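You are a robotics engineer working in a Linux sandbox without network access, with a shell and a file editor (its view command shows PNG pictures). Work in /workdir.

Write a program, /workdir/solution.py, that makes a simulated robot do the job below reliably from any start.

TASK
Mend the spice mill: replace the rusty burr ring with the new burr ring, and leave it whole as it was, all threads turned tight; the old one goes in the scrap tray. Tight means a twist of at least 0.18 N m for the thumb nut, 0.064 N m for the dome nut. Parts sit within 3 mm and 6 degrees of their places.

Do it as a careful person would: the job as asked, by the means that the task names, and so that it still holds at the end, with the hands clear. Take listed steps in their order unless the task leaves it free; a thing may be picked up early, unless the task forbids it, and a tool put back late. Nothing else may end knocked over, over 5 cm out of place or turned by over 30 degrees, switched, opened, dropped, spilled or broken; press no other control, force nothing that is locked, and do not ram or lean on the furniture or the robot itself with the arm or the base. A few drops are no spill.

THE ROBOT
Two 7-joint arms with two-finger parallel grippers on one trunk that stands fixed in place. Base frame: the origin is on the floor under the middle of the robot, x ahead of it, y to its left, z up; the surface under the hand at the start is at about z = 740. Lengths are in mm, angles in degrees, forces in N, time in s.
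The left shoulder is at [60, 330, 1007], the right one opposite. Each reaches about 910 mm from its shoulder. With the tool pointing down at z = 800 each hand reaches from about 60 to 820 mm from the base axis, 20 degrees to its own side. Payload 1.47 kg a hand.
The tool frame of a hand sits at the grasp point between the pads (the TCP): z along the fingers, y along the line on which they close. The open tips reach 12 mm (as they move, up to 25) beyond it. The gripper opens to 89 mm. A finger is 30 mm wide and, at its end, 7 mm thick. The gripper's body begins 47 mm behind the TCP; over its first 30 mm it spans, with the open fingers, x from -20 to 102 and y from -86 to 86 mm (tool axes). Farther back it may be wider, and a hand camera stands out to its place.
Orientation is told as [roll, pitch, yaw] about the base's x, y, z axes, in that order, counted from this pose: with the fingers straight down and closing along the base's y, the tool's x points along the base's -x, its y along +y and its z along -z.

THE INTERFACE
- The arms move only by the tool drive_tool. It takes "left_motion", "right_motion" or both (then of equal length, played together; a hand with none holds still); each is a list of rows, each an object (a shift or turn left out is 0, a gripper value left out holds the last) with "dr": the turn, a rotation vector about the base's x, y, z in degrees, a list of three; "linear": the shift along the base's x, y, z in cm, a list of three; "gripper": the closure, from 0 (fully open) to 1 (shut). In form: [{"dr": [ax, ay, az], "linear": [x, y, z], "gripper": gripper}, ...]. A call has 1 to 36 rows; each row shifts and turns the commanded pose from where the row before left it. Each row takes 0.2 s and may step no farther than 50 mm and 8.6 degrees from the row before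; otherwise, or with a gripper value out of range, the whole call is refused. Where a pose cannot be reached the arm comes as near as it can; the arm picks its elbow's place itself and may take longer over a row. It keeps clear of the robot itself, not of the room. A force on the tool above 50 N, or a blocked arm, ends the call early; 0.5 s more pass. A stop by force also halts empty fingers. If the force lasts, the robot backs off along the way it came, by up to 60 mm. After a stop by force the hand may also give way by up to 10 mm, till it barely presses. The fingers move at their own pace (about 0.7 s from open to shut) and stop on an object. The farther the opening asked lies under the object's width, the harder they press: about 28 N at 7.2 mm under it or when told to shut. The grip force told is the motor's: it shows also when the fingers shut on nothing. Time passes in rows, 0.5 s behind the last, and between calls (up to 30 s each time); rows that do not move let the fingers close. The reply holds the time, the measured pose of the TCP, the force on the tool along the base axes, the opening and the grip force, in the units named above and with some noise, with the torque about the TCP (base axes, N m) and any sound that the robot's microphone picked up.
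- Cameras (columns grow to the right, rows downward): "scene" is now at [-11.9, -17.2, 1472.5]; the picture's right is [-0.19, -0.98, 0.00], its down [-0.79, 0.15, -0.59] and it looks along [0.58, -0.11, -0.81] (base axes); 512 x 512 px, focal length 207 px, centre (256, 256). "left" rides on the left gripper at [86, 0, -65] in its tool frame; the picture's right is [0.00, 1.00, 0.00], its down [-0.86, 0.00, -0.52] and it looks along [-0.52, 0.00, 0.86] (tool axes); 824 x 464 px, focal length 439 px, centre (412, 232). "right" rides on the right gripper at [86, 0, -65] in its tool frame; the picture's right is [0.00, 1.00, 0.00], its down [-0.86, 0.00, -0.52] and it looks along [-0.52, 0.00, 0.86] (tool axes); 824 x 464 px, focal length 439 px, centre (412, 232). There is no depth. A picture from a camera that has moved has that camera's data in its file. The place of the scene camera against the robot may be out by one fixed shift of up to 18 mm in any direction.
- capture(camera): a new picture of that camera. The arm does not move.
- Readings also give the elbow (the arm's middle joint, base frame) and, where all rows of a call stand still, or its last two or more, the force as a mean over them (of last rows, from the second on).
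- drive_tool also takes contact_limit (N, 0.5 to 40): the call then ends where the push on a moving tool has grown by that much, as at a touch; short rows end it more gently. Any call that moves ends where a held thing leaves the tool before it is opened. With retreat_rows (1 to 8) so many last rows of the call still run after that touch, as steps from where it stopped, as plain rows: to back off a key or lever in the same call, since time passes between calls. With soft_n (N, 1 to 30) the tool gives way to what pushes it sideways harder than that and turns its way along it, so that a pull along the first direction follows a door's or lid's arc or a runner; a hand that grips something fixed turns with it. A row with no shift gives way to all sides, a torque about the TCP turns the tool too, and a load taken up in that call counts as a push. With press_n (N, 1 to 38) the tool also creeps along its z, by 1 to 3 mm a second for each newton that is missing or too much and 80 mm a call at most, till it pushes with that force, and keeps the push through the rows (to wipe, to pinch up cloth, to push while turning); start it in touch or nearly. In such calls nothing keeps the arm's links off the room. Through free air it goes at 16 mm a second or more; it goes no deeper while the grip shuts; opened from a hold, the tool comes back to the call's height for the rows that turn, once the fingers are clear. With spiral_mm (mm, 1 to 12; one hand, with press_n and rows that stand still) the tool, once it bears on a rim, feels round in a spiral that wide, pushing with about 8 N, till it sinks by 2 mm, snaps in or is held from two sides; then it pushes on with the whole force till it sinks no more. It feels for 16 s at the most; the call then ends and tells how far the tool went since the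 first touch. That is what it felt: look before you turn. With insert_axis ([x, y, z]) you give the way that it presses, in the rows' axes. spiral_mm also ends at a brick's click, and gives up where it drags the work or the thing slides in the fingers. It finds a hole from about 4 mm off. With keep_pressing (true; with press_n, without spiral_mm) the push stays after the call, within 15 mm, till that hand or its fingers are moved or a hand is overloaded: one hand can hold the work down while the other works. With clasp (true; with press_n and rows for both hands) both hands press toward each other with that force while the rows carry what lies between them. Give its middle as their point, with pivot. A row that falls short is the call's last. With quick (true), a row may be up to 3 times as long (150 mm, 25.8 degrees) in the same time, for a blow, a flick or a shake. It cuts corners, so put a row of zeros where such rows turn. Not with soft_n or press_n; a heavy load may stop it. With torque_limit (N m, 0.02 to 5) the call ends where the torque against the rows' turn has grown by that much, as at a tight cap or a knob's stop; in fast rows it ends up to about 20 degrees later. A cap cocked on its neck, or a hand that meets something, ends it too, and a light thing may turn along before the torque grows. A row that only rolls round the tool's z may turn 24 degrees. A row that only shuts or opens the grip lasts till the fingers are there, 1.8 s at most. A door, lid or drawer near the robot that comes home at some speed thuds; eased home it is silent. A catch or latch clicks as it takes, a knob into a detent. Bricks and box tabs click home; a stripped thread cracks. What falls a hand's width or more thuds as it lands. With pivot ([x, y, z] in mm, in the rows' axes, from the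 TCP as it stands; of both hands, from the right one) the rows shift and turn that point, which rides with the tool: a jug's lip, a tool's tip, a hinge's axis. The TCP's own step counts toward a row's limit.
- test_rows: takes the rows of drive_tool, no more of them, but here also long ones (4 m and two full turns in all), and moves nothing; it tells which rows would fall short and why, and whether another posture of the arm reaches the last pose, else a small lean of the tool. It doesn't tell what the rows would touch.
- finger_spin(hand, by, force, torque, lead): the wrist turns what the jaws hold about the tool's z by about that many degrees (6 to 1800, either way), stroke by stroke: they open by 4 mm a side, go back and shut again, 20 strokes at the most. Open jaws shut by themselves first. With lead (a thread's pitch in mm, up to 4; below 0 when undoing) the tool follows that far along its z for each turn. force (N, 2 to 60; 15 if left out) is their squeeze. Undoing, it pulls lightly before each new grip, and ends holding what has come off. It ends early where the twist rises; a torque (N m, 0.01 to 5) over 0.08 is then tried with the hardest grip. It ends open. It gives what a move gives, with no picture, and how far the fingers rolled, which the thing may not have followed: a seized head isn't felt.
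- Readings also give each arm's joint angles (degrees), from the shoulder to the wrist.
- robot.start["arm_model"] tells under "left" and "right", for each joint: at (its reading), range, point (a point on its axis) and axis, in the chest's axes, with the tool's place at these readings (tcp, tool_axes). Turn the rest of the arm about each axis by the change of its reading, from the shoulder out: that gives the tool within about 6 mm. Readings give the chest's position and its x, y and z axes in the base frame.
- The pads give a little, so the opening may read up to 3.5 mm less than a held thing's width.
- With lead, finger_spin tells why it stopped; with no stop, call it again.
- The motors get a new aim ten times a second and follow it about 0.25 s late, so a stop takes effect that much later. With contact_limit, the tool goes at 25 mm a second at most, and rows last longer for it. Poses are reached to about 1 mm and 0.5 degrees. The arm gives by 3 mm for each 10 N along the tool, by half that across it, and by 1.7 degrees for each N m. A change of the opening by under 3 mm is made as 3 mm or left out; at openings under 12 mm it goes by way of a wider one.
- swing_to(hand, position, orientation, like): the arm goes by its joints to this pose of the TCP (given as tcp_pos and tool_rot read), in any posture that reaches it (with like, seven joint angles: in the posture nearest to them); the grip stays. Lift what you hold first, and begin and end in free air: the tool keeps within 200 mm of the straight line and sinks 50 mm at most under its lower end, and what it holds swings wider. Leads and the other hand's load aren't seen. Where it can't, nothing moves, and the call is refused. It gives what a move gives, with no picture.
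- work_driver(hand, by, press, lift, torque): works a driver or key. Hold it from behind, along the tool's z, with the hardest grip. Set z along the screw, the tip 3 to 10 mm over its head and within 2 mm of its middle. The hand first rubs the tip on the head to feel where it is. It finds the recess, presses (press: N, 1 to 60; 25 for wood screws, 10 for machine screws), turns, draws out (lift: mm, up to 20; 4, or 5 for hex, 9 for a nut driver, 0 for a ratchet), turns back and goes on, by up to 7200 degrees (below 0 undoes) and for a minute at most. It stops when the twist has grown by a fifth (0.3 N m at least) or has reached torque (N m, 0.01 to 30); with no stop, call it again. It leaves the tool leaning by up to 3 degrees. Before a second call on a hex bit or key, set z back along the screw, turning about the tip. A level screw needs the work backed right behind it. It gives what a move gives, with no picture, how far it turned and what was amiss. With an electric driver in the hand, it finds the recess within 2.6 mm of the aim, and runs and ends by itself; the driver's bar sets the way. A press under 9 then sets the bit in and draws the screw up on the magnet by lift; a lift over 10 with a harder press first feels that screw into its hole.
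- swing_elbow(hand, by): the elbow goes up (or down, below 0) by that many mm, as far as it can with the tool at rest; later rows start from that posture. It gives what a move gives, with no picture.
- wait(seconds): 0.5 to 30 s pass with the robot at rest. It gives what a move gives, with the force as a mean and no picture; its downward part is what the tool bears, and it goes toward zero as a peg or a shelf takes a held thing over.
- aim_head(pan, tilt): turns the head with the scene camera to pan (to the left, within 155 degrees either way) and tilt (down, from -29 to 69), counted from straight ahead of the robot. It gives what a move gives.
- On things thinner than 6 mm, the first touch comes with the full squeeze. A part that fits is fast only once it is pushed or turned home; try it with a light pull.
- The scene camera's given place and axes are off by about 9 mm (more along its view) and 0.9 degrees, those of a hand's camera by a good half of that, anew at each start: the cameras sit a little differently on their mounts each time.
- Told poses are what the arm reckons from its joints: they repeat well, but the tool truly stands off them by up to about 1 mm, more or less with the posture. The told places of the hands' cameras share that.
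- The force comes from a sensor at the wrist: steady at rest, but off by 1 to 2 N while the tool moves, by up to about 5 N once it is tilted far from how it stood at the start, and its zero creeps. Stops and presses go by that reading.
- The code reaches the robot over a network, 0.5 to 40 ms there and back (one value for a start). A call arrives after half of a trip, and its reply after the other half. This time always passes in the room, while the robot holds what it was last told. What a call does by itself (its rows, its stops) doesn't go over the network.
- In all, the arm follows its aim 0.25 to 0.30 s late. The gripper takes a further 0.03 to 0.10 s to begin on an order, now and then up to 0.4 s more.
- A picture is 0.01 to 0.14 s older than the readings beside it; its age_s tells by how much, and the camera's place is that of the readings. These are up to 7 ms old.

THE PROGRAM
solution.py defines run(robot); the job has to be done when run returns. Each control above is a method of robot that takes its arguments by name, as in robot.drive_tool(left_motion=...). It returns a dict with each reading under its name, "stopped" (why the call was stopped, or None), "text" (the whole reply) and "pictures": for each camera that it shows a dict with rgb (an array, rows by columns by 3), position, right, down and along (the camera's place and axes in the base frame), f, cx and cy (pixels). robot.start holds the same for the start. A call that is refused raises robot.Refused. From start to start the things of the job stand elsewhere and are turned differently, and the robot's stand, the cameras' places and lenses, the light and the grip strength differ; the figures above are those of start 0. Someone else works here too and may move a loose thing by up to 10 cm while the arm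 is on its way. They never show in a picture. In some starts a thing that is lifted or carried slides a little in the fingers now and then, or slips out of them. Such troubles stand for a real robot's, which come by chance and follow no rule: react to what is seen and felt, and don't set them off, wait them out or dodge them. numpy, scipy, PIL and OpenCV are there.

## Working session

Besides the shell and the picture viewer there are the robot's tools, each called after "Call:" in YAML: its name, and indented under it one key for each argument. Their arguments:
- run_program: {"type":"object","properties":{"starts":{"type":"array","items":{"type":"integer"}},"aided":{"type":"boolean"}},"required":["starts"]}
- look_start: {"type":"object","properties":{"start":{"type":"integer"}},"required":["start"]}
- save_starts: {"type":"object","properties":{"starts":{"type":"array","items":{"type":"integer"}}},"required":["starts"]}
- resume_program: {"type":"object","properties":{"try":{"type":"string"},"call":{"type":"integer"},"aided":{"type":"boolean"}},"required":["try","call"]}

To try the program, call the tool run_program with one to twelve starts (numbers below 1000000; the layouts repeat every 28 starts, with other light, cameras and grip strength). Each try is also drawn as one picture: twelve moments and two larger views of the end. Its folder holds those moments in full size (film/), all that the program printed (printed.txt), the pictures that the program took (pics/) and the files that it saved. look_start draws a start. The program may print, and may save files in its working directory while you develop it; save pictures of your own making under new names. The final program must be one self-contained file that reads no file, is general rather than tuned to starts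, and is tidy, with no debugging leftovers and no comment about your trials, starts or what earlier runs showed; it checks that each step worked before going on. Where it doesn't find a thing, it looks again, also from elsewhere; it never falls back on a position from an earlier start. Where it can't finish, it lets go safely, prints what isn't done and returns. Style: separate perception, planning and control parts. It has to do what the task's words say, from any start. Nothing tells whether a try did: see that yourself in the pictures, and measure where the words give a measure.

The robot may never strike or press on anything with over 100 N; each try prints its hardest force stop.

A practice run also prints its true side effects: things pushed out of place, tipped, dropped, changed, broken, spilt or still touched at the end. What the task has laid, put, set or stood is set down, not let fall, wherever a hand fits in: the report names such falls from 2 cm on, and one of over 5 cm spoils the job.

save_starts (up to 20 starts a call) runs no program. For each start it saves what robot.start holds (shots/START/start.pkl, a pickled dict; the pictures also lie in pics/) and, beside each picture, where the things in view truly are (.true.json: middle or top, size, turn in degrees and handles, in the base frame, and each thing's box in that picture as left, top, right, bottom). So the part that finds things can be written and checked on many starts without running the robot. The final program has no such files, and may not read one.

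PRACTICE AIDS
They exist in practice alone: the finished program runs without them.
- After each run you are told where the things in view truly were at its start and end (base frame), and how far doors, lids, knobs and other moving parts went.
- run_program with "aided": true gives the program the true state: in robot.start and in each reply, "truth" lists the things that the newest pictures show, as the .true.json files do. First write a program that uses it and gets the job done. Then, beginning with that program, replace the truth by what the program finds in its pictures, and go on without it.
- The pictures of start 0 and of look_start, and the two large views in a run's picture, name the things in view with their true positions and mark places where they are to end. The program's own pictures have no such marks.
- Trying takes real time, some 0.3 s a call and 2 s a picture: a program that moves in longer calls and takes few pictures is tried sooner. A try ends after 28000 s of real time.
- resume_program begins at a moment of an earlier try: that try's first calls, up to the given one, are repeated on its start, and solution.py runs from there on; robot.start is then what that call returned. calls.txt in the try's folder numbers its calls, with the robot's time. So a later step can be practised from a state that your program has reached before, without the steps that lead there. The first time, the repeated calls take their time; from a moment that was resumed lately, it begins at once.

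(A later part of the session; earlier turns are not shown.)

```bash
cd /workdir && cat src/f_control.py
```

```text
# ======================================================================================
# Control: the hands
# ======================================================================================

FULL_GAP = 88.8
SQUEEZE = 9.0
STILL = {}


class Slip(Trouble):
    """A held part has left the fingers."""


class Rig:
    """The robot and its latest readings."""

    def __init__(self, robot):
        self.robot, self.readings = robot, dict(robot.start)

    def call(self, control, **arguments):
        reply = getattr(self.robot, control)(**arguments)
        self.readings.update(reply)
        return reply


def grip_row(gap):
    return {'gripper': float(np.clip(1 - gap / FULL_GAP, 0, 1))}


class Hand:
    """One arm with its gripper and camera. Its aim is the pose that it was last told to take."""

    def __init__(self, rig, side):
        self.rig, self.side = rig, side
        self.arm = Arm(rig.readings, side)
        self.camera = Camera()
        self.aim = self.pose
        self.load = None

    def read(self, name):
        return np.array(self.rig.readings[f'{self.side}_{name}'], float)

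    @property
    def pose(self):
        rotation = Rotation.from_euler('xyz', self.read('tool_rot'), degrees=True).as_matrix()
        return pose(self.read('tcp_pos'), rotation) @ turn('y', 180)

    @property
    def gap(self):
        return float(self.read('finger_gap'))

    @property
    def shape(self):
        return hand_shape(round(self.gap))

    def look(self):
        picture = self.rig.call('capture', camera=self.side)['pictures'][self.side]
        return View(picture, self.camera, self.read('tcp_pos'), self.gap)

    def drive(self, rows, **options):
        """Plays rows; returns why they were stopped, or None."""
        for first in range(0, len(rows), 36):
            stopped = self.rig.call('drive_tool', **{f'{self.side}_motion': rows[first:first + 36]}, **options)['stopped']
            if stopped:
                break
        for row in rows:
            rotation = Rotation.from_rotvec(row.get('dr', [0, 0, 0]), degrees=True).as_matrix()
            self.aim = pose(self.aim[:3, 3] + 10 * np.array(row.get('linear', [0, 0, 0])), rotation @ self.aim[:3, :3])
        reached = self.pose
        if stopped or 'press_n' in options or distance(reached, self.aim) > 1:
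            self.aim[:3, 3] = reached[:3, 3]
        if stopped or angle_between(reached, self.aim) > 0.5:
            self.aim[:3, :3] = reached[:3, :3]
        self.check_load()
        return stopped

    def check_load(self):
        part = self.load
        if part and self.gap < part.width - SQUEEZE / 2:
            part.put(part.pose)
            self.load, part.lost = None, True
            raise Slip(f'the {part.name} slipped out of the fingers')

    def rows(self, start, goal, step):
        poses = [start, *self.arm.path(start, goal, step)]
        return [{'linear': ((there - here)[:3, 3] / 10).tolist(), 'dr': turn_between(here, there).tolist()}
                for here, there in zip(poses, poses[1:])]

    def at(self, goal, slack=1.2):
        return distance(self.pose, goal) < slack and angle_between(self.pose, goal) < 0.7 * slack

    def go(self, goal, step=30.0, slack=1.2, **options):
        """Moves straight through free air, and makes sure that the tool got there."""
        for attempt in range(4):
            if self.at(goal, slack if attempt else 0.5):
                return
            if attempt == 2:
                self.ease()
            stopped = self.drive(self.rows(self.aim, goal, step) + [STILL], **options)
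            if stopped and 'force' in stopped:
                raise Trouble(f'the {self.side} hand met something on its way')
        if not self.at(goal, 2.5 * slack):
            raise Trouble(f'the {self.side} hand did not get where it was sent')

    def follow(self, corners, gap=None):
        """Travels up, across and down, feeling its way on the last stretch."""
        up, over, goal = corners
        step = 22.0 if self.load else 35.0
        if not self.at(up, 3):
            self.go(up, step, 3)
        if gap is not None:
            self.set_gap(gap)
        self.go(over, step, 3)
        self.ease()
        if distance(over, goal) > 70:
            self.go(self.arm.within_reach(raised(goal, 60)), step, 3)
        self.go(goal, 5, contact_limit=10)

    def swing(self, goal, joints):
        """Goes by the joints to a pose, in the posture nearest to the given one."""
        angles = Rotation.from_matrix((goal @ turn('y', 180))[:3, :3]).as_euler('xyz', degrees=True)
        try:
            self.rig.call('swing_to', hand=self.side, position=goal[:3, 3].tolist(), orientation=angles.tolist(),
                          like=[float(joint) for joint in joints])
        except self.rig.robot.Refused:
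            return False
        self.aim = goal.copy() if self.at(goal, 1) else self.pose
        self.check_load()
        return True

    def ease(self):
        """Brings an elbow that has drifted sideways back up, in small steps that leave the tool in place."""
        for _ in range(6):
            joints = self.read('joint angles')
            if abs(joints[2]) < 20:
                return
            joints[[0, 2]] += np.clip(joints[2], -20, 20) * np.array([1, -1])
            if not self.swing(self.aim, joints):
                return

    def swing_home(self):
        """Goes from any start to the home pose, by a way that stays high."""
        home, side = self.arm.home, self.arm.side
        self.go(raised(self.aim, max(home[2, 3] + 40 - self.aim[2, 3], 0)), slack=10)
        joints = [-side * self.arm.azimuth(home[:3, 3]), -35, 0, 125, 0, 95, -120]
        if not self.swing(raised(home, 40), joints):
            self.go(pose(raised(home, 40)[:3, 3], self.aim[:3, :3]), slack=40)
            self.swing(raised(home, 40), joints)
        self.go(home, slack=3)

    def set_gap(self, gap):
        if abs(gap - self.gap) > 1.5:
            self.drive([grip_row(gap)])

    def close_on(self, width, squeeze=SQUEEZE):
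        """Shuts the fingers; tells whether something of this width is between them."""
        self.drive([grip_row(width - squeeze)])
        return -SQUEEZE / 2 < self.gap - width < 4

    def take(self, part):
        """From now on the part rides in this hand, and its loss is noticed."""
        part.put(part.pose, self)
        self.load = part

    def release(self, frame, carrier=None):
        part, self.load = self.load, None
        part.put(frame, carrier)
        self.set_gap(part.opening)

    def feel_to(self, goal, limit, slow):
        """Moves toward a goal, slowly on the last stretch, till it touches; returns how far it stopped short."""
        goal = self.arm.within_reach(goal, 4)
        for attempt in range(5):
            before, way = self.pose, (goal - self.aim)[:3, 3]
            near, rows = self.aim, []
            if attempt == 0 and np.linalg.norm(way) > slow + 4:
                near = pose(goal[:3, 3] - slow * unit(way), goal[:3, :3])
                rows = self.rows(self.aim, near, 4.5)
            stopped = self.drive(rows + self.rows(near, goal, 1.2), contact_limit=limit)
            if not stopped or distance(self.pose, goal) < 1 or (attempt and distance(before, self.pose) < 1):
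                break
        return distance(self.pose, goal)

    def lift(self, height, limit):
        """Pulls straight up; tells whether nothing held the hand back."""
        goal = self.arm.within_reach(raised(self.aim, height), 4)
        for _ in range(3):
            stopped = self.drive(self.rows(self.aim, goal, 3 if limit > 5 else 1.5) + [STILL], contact_limit=limit)
            if not stopped or 'force' in stopped:
                break
        return distance(self.pose, goal) < 3

    def spiral(self, width):
        """Feels round for the hole that the held part goes into."""
        self.drive([STILL] * 3, press_n=6, spiral_mm=width, insert_axis=[0, 0, -1])

    def roll_rows(self, degrees, step):
        """Rows that turn the tool about its own axis; anticlockwise as seen from above counts up."""
        count = int(np.ceil(abs(degrees) / step))
        return [{'dr': (-self.aim[:3, 2] * degrees / count).tolist()} for _ in range(count)]

    def twist(self, count):
        """The mean of some readings of the torque about the upright, at rest."""
        readings = []
        for _ in range(count):
            self.drive([STILL])
            readings.append(self.read('torque')[2])
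        return float(np.mean(readings))


class Strokes:
    """Turns a nut between the two ends of a stroke, following its thread up or down."""

    def __init__(self, hand, nut, start, way):
        self.hand, self.nut, self.start, self.way = hand, nut, start, way
        self.turned = 0.0
        self.zero = 0.0

    @property
    def done(self):
        """How far the present stroke has come."""
        middle = self.way * self.nut.span / 2
        return self.way * (middle + wrap(yaw_of(self.hand.aim) - yaw_of(self.start) - middle))

    @property
    def turns(self):
        return (self.turned + self.done) / 360

    def turn_to(self, angle, step=22.0, **options):
        """Rolls to an angle along the stroke; tells whether the torque stopped it."""
        for _ in range(4):
            if abs(angle - self.done) < 1:
                return False
            stopped = self.hand.drive(self.hand.roll_rows(self.way * (angle - self.done), step) + [STILL], **options)
            if stopped and 'torque' in stopped:
                return True
            if stopped and 'force' in stopped:
                break
        if abs(angle - self.done) > 5:
            raise Trouble(f'the hand was held up while turning the {self.nut.name}')
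        return False

    def take_new_grip(self, squeeze=SQUEEZE, tare=False):
        hand, nut = self.hand, self.nut
        self.turned += self.done
        hand.set_gap(nut.opening)
        self.turn_to(0)
        follow = raised(self.start, self.way * min(self.turned / 360, nut.turns))
        if not hand.at(follow, 0.9):
            hand.drive(hand.rows(hand.aim, follow, 5))
        if tare:
            self.zero = hand.twist(6)
        if not hand.close_on(nut.width, squeeze):
            raise Trouble(f'the {nut.name} is not between the fingers')

    def undo(self):
        """Unscrews till a light pull lifts the nut off; it is then in the hand."""
        hand, nut = self.hand, self.nut
        while True:
            self.turn_to(nut.span)
            if self.turns > nut.turns + 0.6:
                nut.put(raised(nut.seat, nut.turns), nut.base)
                hand.take(nut)
                before = hand.aim.copy()
                if hand.lift(8, 3.5):
                    return
                hand.go(before, 3, slack=2)
                hand.load = None
                nut.put(raised(nut.seat, nut.turns), nut.base)
            if self.turns > nut.turns + 5:
                raise Trouble(f'the {nut.name} does not come off')
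            self.take_new_grip()

    def run_down(self):
        """Screws on briskly, with an easy grip, till the nut is near its seat."""
        nut = self.nut
        while self.turns + nut.span / 360 < nut.turns - 0.6:
            self.turn_to(nut.span)
            if self.hand.read('torque')[2] > 0.12:
                return
            self.take_new_grip(6)

    def tighten(self):
        """Turns on till the twist rises, then in small steps till it is firm; returns the twist."""
        hand, nut = self.hand, self.nut
        self.take_new_grip(tare=True)
        twist, held = 0.0, 0.0
        while self.turns < nut.turns + 3:
            if self.done > nut.span - 3:
                self.take_new_grip()
            if twist < 0.05:
                self.turn_to(nut.span, 6, torque_limit=0.08)
            else:
                hand.drive(hand.roll_rows(-2.5, 3))
            twist = hand.twist(4) - self.zero
            if twist > nut.firm - 0.03:
                twist = (twist + hand.twist(4) - self.zero) / 2
            held = held + 2.5 if twist > nut.tight + 0.03 else 0.0
            if twist > nut.firm or held > 25:
                return twist
        raise Trouble(f'the {nut.name} does not come tight')
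```

```bash
cd /workdir && cat src/g_job.py
```

```text
# ======================================================================================
# The job
# ======================================================================================

class Job:
    """The steps of the repair. Each picks up from the present state, so that it can be tried again."""

    def __init__(self, robot):
        rig = Rig(robot)
        self.hands = [Hand(rig, 'left'), Hand(rig, 'right')]
        self.scene = Scene(self.hands)
        self.planner = Planner(self.scene)
        self.worker = self.holder = self.last_looker = None
        self.crank_yaw = 0.0

    def steps(self):
        scene = self.scene
        off = [scene.dome_nut, scene.crank, *scene.thumb_nuts, scene.hopper, scene.old_ring]
        on = [scene.new_ring, *reversed(off[:-1])]
        return ([('look over the mill and the table', self.survey)]
                + [(f'take off the {part.name}', functools.partial(self.take_off, part)) for part in off]
                + [(f'put on the {part.name}', functools.partial(self.put_on, part)) for part in on]
                + [('clear the hands', self.clear_hands)])

    def run(self):
        steps = self.steps()
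        for number, (name, step) in enumerate(steps):
            if not self.attempt(name, step, 5):
                self.attempt('let go safely', self.let_go, 2)
                print('Not done:', '; '.join(name for name, _ in steps[number:]))
                return
        print('The mill is mended, and the rusty ring is in the scrap tray.')

    def attempt(self, name, step, tries):
        for _ in range(tries):
            try:
                step()
                return True
            except (Trouble, self.hands[0].rig.robot.Refused) as trouble:
                print(f'Trying to {name}: {trouble}.')
        return False

    # ---- moving about

    def travel(self, hand, goal, gap=None):
        hand.follow(self.planner.route(hand, goal, hand.gap if gap is None else gap), gap)

    def send_home(self, hand):
        if not hand.at(hand.arm.home, 10):
            self.travel(hand, hand.arm.home)

    def employ(self, hand):
        """Makes room for a hand, and sees to it that its camera is calibrated."""
        for other in self.hands:
            if other is not hand and other is not self.holder:
                self.send_home(other)
        if not hand.camera.calibrated:
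            self.calibrate(hand)
        return hand

    def free_hands(self):
        return [hand for hand in self.hands if hand is not self.holder]

    # ---- looking

    def survey(self):
        hand, scene = self.hands[0], self.scene
        for each in reversed(self.hands):
            each.set_gap(FULL_GAP)
            each.swing_home()
        scene.assume_whole_mill(shift(600, 0, TABLE_HEIGHT + BOX_HEIGHT))
        views = [self.find_mill(hand)]
        scene.map_table([])
        round_views = self.calibrate(hand)
        if not scene.find_crank(round_views):
            raise Trouble('the crank was not seen')
        self.crank_yaw = yaw_of(scene.crank.pose) - yaw_of(scene.mill.pose)
        centre = scene.mill.pose[:3, 3]
        views += round_views + self.look_round(hand, centre - [170, 0, 0], (260, 100))
        scene.map_table(views)
        for thing in (scene.tray, scene.new_ring):
            if not scene.find(thing, views, centre, 300):
                views += self.search_for(hand, thing, centre)
        scene.map_table(views)

    def find_mill(self, hand):
        """Looks down from high above till the mill is in view."""
        for x, y in ((470, 70), (470, -120), (470, 260), (330, 70), (600, 70)):
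            hand.go(hand.arm.within_reach(hand.arm.facing([x, y, 1120], 50)), slack=10)
            hand.ease()
            view = hand.look()
            if self.scene.find_mill(view, [x + 130, y]):
                return view
        raise Trouble('the mill was not seen')

    def calibrate(self, hand):
        views = []
        for tool in self.planner.views_round_mill(hand):
            self.travel(hand, tool, FULL_GAP)
            views.append(hand.look())
        if not self.scene.calibrate(views):
            self.regain_mill(hand)
            raise Trouble('the mill was not where it had been seen')
        self.last_looker = hand
        return views

    def look_round(self, hand, place, rolls):
        views = []
        for tool in self.planner.lookouts(hand, place, rolls):
            self.travel(hand, tool, None if hand.load else FULL_GAP)
            views.append(hand.look())
        return views

    def search_for(self, hand, thing, centre):
        """Looks for a loose thing from more and more sides of a place; returns the views that it took."""
        thing.lost, views = True, []
        for offset in ((0, 0), (-150, 0), (150, 0), (0, 120), (0, -90)):
            views += self.look_round(hand, centre[:2] + offset, (100, 220))
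            if views and self.scene.find(thing, views[-4:], centre, 300):
                return views
        raise Trouble(f'the {thing.name} was not found')

    def regain_mill(self, hand):
        hand.go(hand.arm.within_reach(raised(hand.aim, 1120 - hand.aim[2, 3])), slack=10)
        self.find_mill(hand)

    def check_mill(self, hand):
        """Looks at the mill from where the hand is, and from another side if that fails."""
        scene, start = self.scene, hand.aim.copy()
        view = hand.look()
        if not scene.refit_mill(view):
            self.travel(hand, hand.arm.within_reach(self.planner.views_round_mill(hand)[1] @ shift(z=-60)))
            if not scene.refit_mill(hand.look()):
                self.regain_mill(hand)
                raise Trouble('the mill was not where it had been seen')
            self.travel(hand, start)
        self.last_looker = hand
        return view

    # ---- holding the crank, so that the spindle stands still

    def hold_crank(self, hand):
        if self.holder:
            return
        tool = cheapest(self.planner.holds(hand), 'hold the crank').tool
        self.travel(hand, tool @ shift(z=-70), 50)
        if hand.feel_to(tool, 5, 0) > 4 or not hand.close_on(24, 6):
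            self.back_off_crank(hand)
            raise Trouble('the knob of the crank was not between the fingers')
        self.holder = hand

    def back_off_crank(self, hand):
        hand.set_gap(50)
        hand.go(hand.aim @ shift(z=-70), 20, slack=5)
        self.holder = None
        self.send_home(hand)

    # ---- taking parts off

    def take_off(self, part):
        scene = self.scene
        if part.mounted:
            self.free(part)
        if part.carrier is None:
            self.pick_up(part, self.free_hands())
        if part is scene.crank and self.holder:
            self.back_off_crank(self.holder)
        if part is scene.old_ring:
            self.scrap(part.carrier, part)
        else:
            self.park(part.carrier, part)

    def free(self, part):
        """Takes a part off the mill and lifts it clear."""
        scene, planner = self.scene, self.planner
        if part in (scene.dome_nut, scene.crank):
            if not self.holder:
                self.worker, holder = planner.crank_hands()
                self.send_home(self.employ(self.worker))
                self.hold_crank(holder)
            hands = [self.worker]
        else:
            hands = [planner.thumb_nut_hand(part)] if isinstance(part, Nut) else self.hands
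        if isinstance(part, Nut):
            hand = self.employ(hands[0])
            start = self.close_on_mill(hand, part, lambda: planner.stroke_end(hand, part, -1, self.height_of(part)))
            Strokes(hand, part, start, 1).undo()
        else:
            _, hand, grip = planner.grip_on_mill(part, hands)
            self.close_on_mill(self.employ(hand), part, lambda: upright_grip(part.pose, grip))
            if part is scene.crank:
                self.back_off_crank(self.holder)
            hand.take(part)
        if not hand.lift(part.rise - self.height_of(part), 20):
            hand.feel_to(raised(hand.aim, -self.height_of(part)), 5, 20)
            hand.release(part.pose, part.base)
            raise Trouble(f'the {part.name} caught on the mill')

    @staticmethod
    def height_of(part):
        return part.pose[2, 3] - part.seat[2, 3]

    def close_on_mill(self, hand, part, grip_pose):
        """Looks at the mill from over a mounted part, then grips the part; returns the tool's pose."""
        self.travel(hand, raised(grip_pose(), HOVER), part.opening)
        self.check_mill(hand)
        tool = hand.arm.within_reach(grip_pose(), 4)
        hand.go(hand.arm.within_reach(raised(tool, HOVER - 10)))
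        if hand.feel_to(tool, 5, 6) > 2.5 or not hand.close_on(part.width):
            hand.set_gap(part.opening)
            raise Trouble(f'the {part.name} was not between the fingers')
        return tool

    def set_down(self, hand, tool, carrier=None):
        """Lowers the held part till it stands, and lets go; keeps hold if it doesn't land where it should."""
        part = hand.load
        hand.go(hand.arm.within_reach(raised(tool, HOVER - 15)))
        short = hand.feel_to(raised(tool, -8), 3, 16)
        if not 1 < short < 15:
            hand.go(hand.arm.within_reach(raised(tool, HOVER)), 15, slack=3)
            return False
        hand.release(tool @ part.local, carrier)
        hand.go(hand.arm.within_reach(raised(tool, HOVER)), 15, slack=3)
        return True

    def park(self, hand, part):
        shunned = []
        for _ in range(3):
            tool = self.planner.parking(hand, part, inverse(part.local), self.planner.reserved(part), shunned)
            place = tool @ part.local
            self.travel(hand, raised(tool, HOVER))
            self.scene.refit_held(part, hand.look())
            if self.set_down(hand, place @ inverse(part.local)):
                return
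            shunned.append(place[:3, 3])
        raise Trouble(f'the {part.name} found no footing on the table')

    def scrap(self, hand, ring):
        scene = self.scene

        def spot():
            return cheapest(self.planner.tray_spots(hand, inverse(ring.local)), 'reach the tray').tool

        if scene.tray.lost:
            self.search_for(hand, scene.tray, scene.tray.pose[:3, 3])
        self.travel(hand, raised(spot(), HOVER + 15))
        view = hand.look()
        scene.refit_held(ring, view)
        if not scene.refit(scene.tray, view):
            scene.tray.lost = True
            raise Trouble('the tray was not where it had been seen')
        tool = spot()
        self.travel(hand, raised(tool, HOVER))
        if not self.set_down(hand, tool):
            raise Trouble('the ring found no footing in the tray')
        if not scene.refit(ring, hand.look()):
            ring.lost = True
            raise Trouble('the ring was not seen in the tray')

    # ---- putting parts on

    def pick_up(self, part, hands, seats=()):
        """Takes a loose part off the table, after a look at whether it is still there."""
        scene = self.scene
        for _ in range(4):
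            if part.lost:
                self.search_for(self.employ(self.last_looker), part, part.pose[:3, 3])
            _, hand, grip = self.planner.grip_on_table(part, hands, seats)
            self.travel(self.employ(hand), raised(part.pose @ grip, HOVER), part.opening)
            if not scene.refit(part, hand.look()):
                part.lost = True
                continue
            tool = part.pose @ grip
            hand.go(hand.arm.within_reach(raised(tool, HOVER - 10)))
            if hand.feel_to(tool, 5, 6) < 2.5 and hand.close_on(part.width):
                hand.take(part)
                hand.go(hand.arm.within_reach(raised(tool, HOVER / 2)), 8, slack=3)
                return
            hand.set_gap(part.opening)
        raise Trouble(f'the {part.name} could not be taken up')

    def put_on(self, part):
        scene, planner = self.scene, self.planner
        if part.mounted:
            self.free(part)
        if part.carrier is None:
            self.fetch(part)
        hand = part.carrier
        self.insert(hand, part)
        if isinstance(part, Nut):
            self.screw_down(hand, part)
        else:
            if part is scene.crank:
                self.bring_crank_round(hand)
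            hand.release(upright(part.seat[:3, 3], yaw_of(part.pose)), part.base)
        hand.go(hand.arm.within_reach(raised(hand.aim, HOVER)), 15, slack=3)
        self.check_seat(hand, part)

    def fetch(self, part):
        """Takes a part up with a hand that has seen, with nothing in it, where the part is to go."""
        scene, planner = self.scene, self.planner
        if part in (scene.dome_nut, scene.crank):
            hand, seats = self.worker, ()
        elif isinstance(part, Nut):
            hand, seats = planner.thumb_nut_hand(part), ()
        else:
            if part.lost:
                self.search_for(self.employ(self.last_looker), part, part.pose[:3, 3])
            seats = alike(part.seat, part.period)
            hand = planner.grip_on_table(part, self.hands, seats).hand
        self.employ(hand)
        if part in (scene.new_ring, scene.crank) or (part is scene.hopper and hand is not self.last_looker):
            above = pose(apply(scene.mill.pose, [0, 0, 128])) @ attitude(yaw_of(scene.mill.pose) + 180)
            self.travel(hand, above, 50)
            if not scene.refit_spindle(self.check_mill(hand)):
                raise Trouble('the spindle was not seen standing in the mill')
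        self.pick_up(part, [hand], seats)

    def seat_pose(self, hand, part):
        """The tool's pose with the held part where it is to be brought: on its seat, or where its thread begins."""
        scene, grip = self.scene, inverse(part.local)
        if isinstance(part, Nut):
            start = self.planner.stroke_end(hand, part, 1)
            frame = raised(part.seat, part.turns)
            return frame @ turn('z', yaw_of(start) - yaw_of(frame @ grip)) @ grip
        if part is scene.crank:
            wanted = yaw_of(scene.mill.pose) + self.crank_yaw
            return min(alike(part.seat, 60), key=lambda frame: abs(wrap(yaw_of(frame) - wanted))) @ grip
        return cheapest((Choice(self.planner.effort(hand, frame @ grip, part.rise)
                                + 0.3 * (part is scene.hopper and angle_between(frame, part.seat) > 90), hand, frame @ grip)
                         for frame in alike(part.seat, part.period)), f'bring the {part.name} to the mill').tool

    def insert(self, hand, part):
        """Lowers the held part onto the mill, feeling for its way where it sticks."""
        scene = self.scene
        rise = part.rise - (part.turns if isinstance(part, Nut) else 0)
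        self.travel(hand, raised(self.seat_pose(hand, part), rise))
        view = hand.look()
        scene.refit_held(part, view)
        if not scene.refit_mill(view):
            self.check_mill(hand)
        if part.base is scene.spindle:
            scene.refit_spindle(view)
        tool = self.seat_pose(hand, part)
        offset = (scene.spindle.pose - scene.mill.pose)[:3, 3] * (part is scene.new_ring)
        hand.go(hand.arm.within_reach(pose(offset) @ raised(tool, rise), 4), 10)
        if not self.sink(hand, part, tool):
            hand.lift(rise - (hand.pose - tool)[2, 3], 20)
            raise Trouble(f'the {part.name} did not go onto its seat')

    def sink(self, hand, part, tool):
        def left():
            return (hand.pose - tool)[2, 3]

        hand.feel_to(raised(tool, -4), 3, part.depth + 8)
        for width in (3, 4, 5):
            if left() < 2.5:
                break
            hand.spiral(width)
            if part is self.scene.crank and 2.5 <= left() < 9:
                self.feel_for_hexagon(hand, left)
        return left() < 2.5

    def feel_for_hexagon(self, hand, left):
        """Swings the crank to and fro on the spindle's hexagon, bearing on it lightly, till it drops."""
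        axis = pose(self.scene.crank.pose[:3, 3])
        for angle in (6, -12, 18, -24, 30, -36):
            goal = axis @ turn('z', angle) @ inverse(axis) @ hand.aim
            hand.drive(hand.rows(hand.aim, goal, 1) + [STILL], press_n=3, insert_axis=[0, 0, -1])
            if left() < 2.5:
                return

    def bring_crank_round(self, hand):
        """Turns the crank and the spindle back to where the crank pointed, and hands the knob to the other hand."""
        scene = self.scene
        axis = pose(scene.crank.pose[:3, 3])
        angle = wrap(yaw_of(scene.mill.pose) + self.crank_yaw - yaw_of(scene.crank.pose))
        count = int(abs(angle) / 4)
        for _ in range(count):
            hand.drive(hand.rows(hand.aim, axis @ turn('z', angle / count) @ inverse(axis) @ hand.aim, 3))
        self.hold_crank(scene.other_hand(hand))

    def screw_down(self, hand, nut):
        start = hand.aim.copy()
        hand.load = None
        nut.put(raised(nut.seat, nut.turns / 2), nut.base)
        strokes = Strokes(hand, nut, start, -1)
        strokes.run_down()
        twist = strokes.tighten()
        nut.put(nut.seat, nut.base)
        hand.set_gap(nut.opening)
        print(f'The {nut.name} is tight at {twist:.2f} N m after {strokes.turns:.1f} turns.')

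    def check_seat(self, hand, part):
        view = self.check_mill(hand)
        seen = self.scene.see_on_seat(part, view)
        if seen.support > 0.4 and seen.pose[2, 3] - part.seat[2, 3] > 3.5:
            part.put(seen.pose, part.base)
            raise Trouble(f'the {part.name} stands too high')
        if part is self.scene.new_ring:
            self.scene.refit_spindle(view)

    # ---- the end

    def clear_hands(self):
        for hand in self.free_hands():
            self.send_home(hand)
        if self.holder:
            self.back_off_crank(self.holder)

    def let_go(self):
        for hand in self.hands:
            if hand.load:
                self.park(hand, hand.load)
            elif hand is not self.holder:
                hand.set_gap(min(hand.gap + 12, FULL_GAP))
        if self.scene.table:
            self.clear_hands()


def upright_grip(frame, grip):
    """The tool's pose for a grip on a part, leaving aside any sag of the part."""
    return pose((frame @ grip)[:3, 3]) @ turn('z', yaw_of(frame)) @ pose(rotation=grip[:3, :3])


def run(robot):
    Job(robot).run()
```

```bash
cd /workdir && cat dev/probe.py dev/t12.py dev/t13.py dev/off.py dev/show.py dev/lg.py
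```

```text
# ---------------- development probe (not part of the final program)
import pickle as _pk, time as _tm, os as _os, traceback as _tb, builtins as _bi, sys as _sys
np.set_printoptions(suppress=True,precision=1,linewidth=220)
_REPLAY=globals().get('_REPLAY')      # (folder, calls)
class _Stop(BaseException): pass
class _Proxy:
    def __init__(s,robot,log):
        s._r=robot; s.n=0; s.log=log; s.rec=open('rec.pkl','wb'); s.Refused=robot.Refused; s.src=None; s.truth=[]; s.t=0
        s.start=robot.start
        if _REPLAY:
            s.src=open(_REPLAY[0]+'/rec.pkl','rb'); s.start=s._unpack(_pk.load(s.src)[2])
        s._save('start',{},s.start)
    def _unpack(s,r):
        if isinstance(r,dict) and r.get('pictures'):
            r=dict(r); r['pictures']={k:{**p,'rgb':cv2.imdecode(p['rgb'],1)} for k,p in r['pictures'].items()}
        return r
    def _save(s,name,k,r):
        if isinstance(r,dict):
            r=dict(r)
            r['pictures']={c:{**p,'rgb':cv2.imencode('.png',np.asarray(p['rgb']))[1]} for c,p in (r.get('pictures') or {}).items()}
        _pk.dump((name,k,r),s.rec); s.rec.flush()
    def __getattr__(s,name):
        def f(**k):
            if s.src and s.n<_REPLAY[1]:
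                try: n0,k0,r=_pk.load(s.src)
                except EOFError: raise _Stop('end of record')
                if n0!=name or [len(v) for v in k0.values() if isinstance(v,list)]!=[len(v) for v in k.values() if isinstance(v,list)]: raise _Stop('replay differs at call %d: %s / %s'%(s.n+1,n0,name))
                r=s._unpack(r)
            else:
                try: r=getattr(s._r,name)(**k)
                except s.Refused as e: r=str(e)
            s.n+=1; s._save(name,k,r)
            if isinstance(r,str): s.log('   %d %s REFUSED %s'%(s.n,name,r)); raise s.Refused(r)
            s.t=r.get('time',s.t)
            if r.get('truth'): s.truth=r['truth']
            if name=='capture': s.log('   %d capture %s'%(s.n,k['camera'])); return r
            h=k.get('hand') or ('left' if 'left_motion' in k else 'right')
            ex=[l for l in r['text'].split('\n') if l and not l.startswith(('left_','right_','chest','head','time','left joints','right joints','stops so far'))]
            opt={a:b for a,b in k.items() if a in('contact_limit','torque_limit','press_n','spiral_mm')}
            s.log('   %d %s %s n%d %s t%.0f p%s r%s F%s Tz%.2f g%.1f j3=%.0f %s'%(s.n,name[:5],h[0],len(k.get(h+'_motion',[])),opt or '',s.t,r[h+'_tcp_pos'],r[h+'_tool_rot'],r[h+'_contact_force'],r[h+'_torque'][2],r[h+'_finger_gap'],r[h+'_joint angles'][2],' '.join(ex)[:170]))
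            return r
        return f
def _show(x):
    if isinstance(x,Sighting): return 'seen(%s yaw %.1f tilt %.1f sup %.2f/%d)'%(x.pose[:3,3],yaw_of(x.pose),tilt_of(x.pose),x.support,x.points) if x.pose is not None else 'seen(None)'
    if isinstance(x,Choice): return 'choice(%.1f %s %s)'%(x.cost,x.hand.side,_show(x.tool))
    if isinstance(x,np.ndarray) and x.shape==(4,4): return '%s yaw %.0f tilt %.0f'%(x[:3,3],yaw_of(x),min(tilt_of(x),180-tilt_of(x)))
    if isinstance(x,Thing): return x.name
    if isinstance(x,Hand): return x.side
    if isinstance(x,(bool,int,str,np.bool_)): return str(x)
    if isinstance(x,float): return '%.2f'%x
    return '.'
def run(robot):
    f=open('log.txt','w')
    def log(*a): _bi.print(*a,file=f,flush=True)
    px=_Proxy(robot,log); G=globals()
    def both(*a): log('PRINT',*a); _bi.print('[%d]'%px.n,*a)
    G['print']=both
    def wrapf(owner,name,enter):
        fn=owner[name] if isinstance(owner,dict) else getattr(owner,name)
        def w(*a,**k):
            if enter:
                log('==',name,*[_show(x) for x in a[1:]]); return fn(*a,**k)
            t=_tm.time(); r=fn(*a,**k); things=[x for x in a if isinstance(x,Thing)]; tr=''
            if things and things[0].local is not None:
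                c=apply(things[0].pose,things[0].shape.middle); key={'spice mill':'mill box'}.get(things[0].name,things[0].name)
                ts=[q for q in px.truth if key in q['name'] and 'centre' in q]
                if ts: q=min(ts,key=lambda q:np.linalg.norm(q['centre']-c)); tr='ERR %s truth yaw %s tilt %s'%(c-q['centre'],q['yaw'],q['tilt'])
            log('  *',name,*[_show(x) for x in things],'->',_show(r),tr,'%.1fs'%(_tm.time()-t)); return r
        if isinstance(owner,dict): owner[name]=w
        else: setattr(owner,name,w)
    for n in ('fit_among','search','calibrate','cheapest'):
        if n!='cheapest': wrapf(G,n,False)
    for n,v in list(vars(Job).items()):
        if callable(v) and not isinstance(v,staticmethod) and n not in('__init__','steps','run','attempt','free_hands','seat_pose','employ','travel'): wrapf(Job,n,True)
    for n in ('find','refit','refit_held','refit_spindle','see_on_seat','find_crank'): wrapf(Scene,n,False)
    for n in ('parking','grip_on_table'): wrapf(Planner,n,False)
    job=G['_JOB']=Job(px)
    try: job.run()
    except _Stop as e: both('STOP',e)
    except Exception: both(_tb.format_exc()[-900:])
    both('t=%.0f'%px.t)
from off import *
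import json,types
g=lib('a','b','c','d','e','f'); globals().update(g)
class FH:
    def __init__(s,st,side): s.side=side; s.arm=Arm(st,side); s.camera=Camera(); s.pose=s.aim=s.arm.home; s.load=None; s.shape=hand_shape(89)
def allthings(i):
    out={}
    for f in glob.glob(f'/workdir/shots/{i}/pics/*.true.json'):
        tj=json.load(open(f)); tj=tj['things'] if isinstance(tj,dict) else tj
        for t in tj:
            if 'centre' in t: out[t['name']]=t
    return out
ims=[]
for i in [int(a) for a in sys.argv[1:]] or range(28):
    st=pickle.load(open(f'/workdir/shots/{i}/start.pkl','rb')); T=allthings(i); t0=time.time()
    hs=[FH(st,'left'),FH(st,'right')]; hs[0].camera.calibrated=True
    sc=Scene(hs); pl=Planner(sc); m=np.array([*T['hopper']['centre'][:2],822.])
    sc.assume_whole_mill(pose(m)); sc.crank.put(sc.crank.seat@turn('y',-2.6),sc.spindle)
    sc.tray.put(upright([*T['scrap tray']['centre'][:2],740],T['scrap tray']['yaw']))
    n=T['new burr ring']; sc.new_ring.put(upright([*n['centre'][:2],740],n['yaw']))
    sc.map_table([]); tb=sc.table; rel=tb.cells-m
    foot=-182
    tb.bare=(rel[...,0]>-262)&(rel[...,0]<300)&(rel[...,1]>foot+8)&(rel[...,1]<153)&(tb.distance_from(tb.tops(sc.things())>740)>8)
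    tb.room=tb.distance_from(~tb.bare); tb.strangeness=tb.distance_from(tb.bare|(tb.distance_from(tb.tops(sc.things())>740)<24))
    out=[f'{i} m{m[:2]} r{n["centre"][:2]-m[:2]}']
    try:
        w,h=pl.crank_hands(); w.camera.calibrated=True; hold=cheapest(pl.holds(h),''); h.pose=hold.tool; out.append(f'W{w.side[0]} hold{hold.cost:.1f}')
        for part in sc.parts[:5]:
            if part is sc.dome_nut: hand=w; tool=pl.stroke_end(w,part,1)
            elif isinstance(part,Nut): hand=pl.thumb_nut_hand(part); tool=hand.arm.within_reach(pl.stroke_end(hand,part,1))
            else:
                h.pose=h.arm.home; c,hand,grip=pl.grip_on_mill(part,[w] if part is sc.crank else hs); tool=part.pose@grip
            hand.camera.calibrated=True
            hand.pose=hand.aim=tool; part.put(part.pose,hand); hand.load=part; hand.pose=hand.aim=raised(tool,part.rise)
            goal=pl.parking(hand,part,inverse(part.local),pl.reserved(part)); r=pl.route(hand,raised(goal,HOVER),part.width)
            P=goal@part.local; c=pl.grip_cost(hand,pl.obstacles_for(hand,part),part,P,inverse(part.local))
            out.append(f'{part.name[:2]} {hand.side[0]} {(apply(P,part.shape.middle)-m)[:2].round()} y{yaw_of(goal):.0f} c{c:.1f}')
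            part.put(P); hand.load=None; hand.pose=hand.aim=hand.arm.home
        c,hand,grip=pl.grip_on_mill(sc.old_ring,hs); tool=sc.old_ring.pose@grip; ts=cheapest(pl.tray_spots(hand,grip),'tray')
        out.append(f'old {hand.side[0]} y{yaw_of(tool):.0f} c{c:.1f} tray y{yaw_of(ts.tool):.0f}'); sc.old_ring.put(ts.tool@inverse(grip))
        c,hand,grip=pl.grip_on_table(sc.new_ring,hs,alike(sc.new_ring.seat,60)); out.append(f'new {hand.side[0]} y{yaw_of(sc.new_ring.pose@grip):.0f} c{c:.1f}')
    except Trouble as e: out.append('TROUBLE '+str(e))
    print(*out,'%.0fs'%(time.time()-t0),sep='|',flush=True)
    im=np.zeros(tb.bare.shape+(3,),np.uint8); im[tb.bare]=(70,110,70); tp=tb.tops(sc.things())-740; im[tp>0]=np.clip(100+tp[tp>0],0,255)[:,None]*np.array([1,.6,.4])
    ims.append(cv2.resize(im[215:65:-1,190:90:-1],None,fx=1.7,fy=1.7,interpolation=cv2.INTER_NEAREST))
mont(ims,7)
exec(open('t12.py').read().split("    out=[f'{i} m")[0]+"""
    ring=sc.new_ring; o=[]
    for lean,off in ((40,6),(48,6),(-22,6),(-30,4),(0,0),(15,0),(28,4)):
        ring.grips=[shift(z=RING_HEIGHT) @ attitude(yaw, lean) @ shift(off, 0, -17) for yaw in range(30,390,60)]
        hs[1].camera.calibrated=True
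        try: c=pl.grip_on_table(ring,hs,alike(ring.seat,60) if lean not in(0,15,28) else ()); o.append('%d:%s%.1f'%(lean,c.hand.side[0],c.cost))
        except Trouble: o.append('%d:----'%lean)
    print(i,m[:2],n['centre'][:2]-m[:2],*o)
""")
from geo import *
import time,os
g=lib('a','b','c'); globals().update(g)
def view_of(r,cam,st=None):
    h=list(r['pictures'])[0]; st=st or r['state']
    v=View(r['pictures'][h],cam,st[h+'_tcp_pos'],st[h+'_finger_gap']); v.truth=r.get('truth'); v.state=st; v.hand=h; v.rgb=np.asarray(r['pictures'][h]['rgb'])
    return v
def load(f,cam): return view_of(pickle.load(open(f,'rb')),cam)
def vec(T): return np.r_[T[:3,3],Rotation.from_matrix(T[:3,:3]).as_rotvec(degrees=True)]
def truth(v,name): return [t for t in v.truth if name in t['name'] and 'centre' in t]
def calibrated(s):
    cam=Camera(); cam.error,F=np.load(f'/workdir/dev/cal{s}.npy'); return cam,F
def pic(s,n,cam): return load(f'/workdir/runs/016_start{s}/{n}.pkl',cam)
STARTS=(13,10,23,41,38,51,12,24)
BODY=BOX+HOPPER+THUMB_NUT.placed(shift(52,52,4))+THUMB_NUT.placed(shift(-52,-52,4))
TOP=DOME_NUT.placed(shift(0,0,79))+CRANK.placed(shift(0,0,72.3))
import sys,pickle,cv2,numpy as np
# usage: show.py out scale file...
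def load(f):
    r=pickle.load(open(f,'rb')); p=list(r['pictures'].values())[0]; return p
if __name__=='__main__':
    out=sys.argv[1]; sc=float(sys.argv[2]); ims=[]
    for f in sys.argv[3:]:
        im=load(f)['rgb'][::-1,::-1]
        im=(255*(im/255.)**0.7).astype(np.uint8)
        im=cv2.resize(im,None,fx=sc,fy=sc,interpolation=cv2.INTER_CUBIC)
        cv2.putText(im,f.split('/')[-1],(5,20),0,0.6,(255,255,0),1); ims.append(im)
    c=1 if sc>1.2 else 2
    while len(ims)%c: ims.append(np.zeros_like(ims[0]))
    cv2.imwrite(out,np.vstack([np.hstack(ims[i:i+c]) for i in range(0,len(ims),c)])[:,:,::-1])
import sys,re
f=sys.argv[1]; a=sys.argv[2]; b=sys.argv[3] if len(sys.argv)>3 else '@@@'
on=False
for l in open(f):
    if b in l and on: break
    if a in l: on=True
    if not on: continue
    l=re.sub(r"'stops so far: \d+',? ?",'',l.rstrip())
    if re.match(r'\s*! \d+ \[\]',l): continue
    l=l.replace("the force on the tool changed by as much as was asked; the commanded pose now lies on the row's line, as far along as the tool got",'TOUCH')
    l=re.sub(r'\s+',' ',l).replace('[ ','[').replace(' ]',']')
    l=re.sub(r' elb .*','',l)
    print(l[:230])
```

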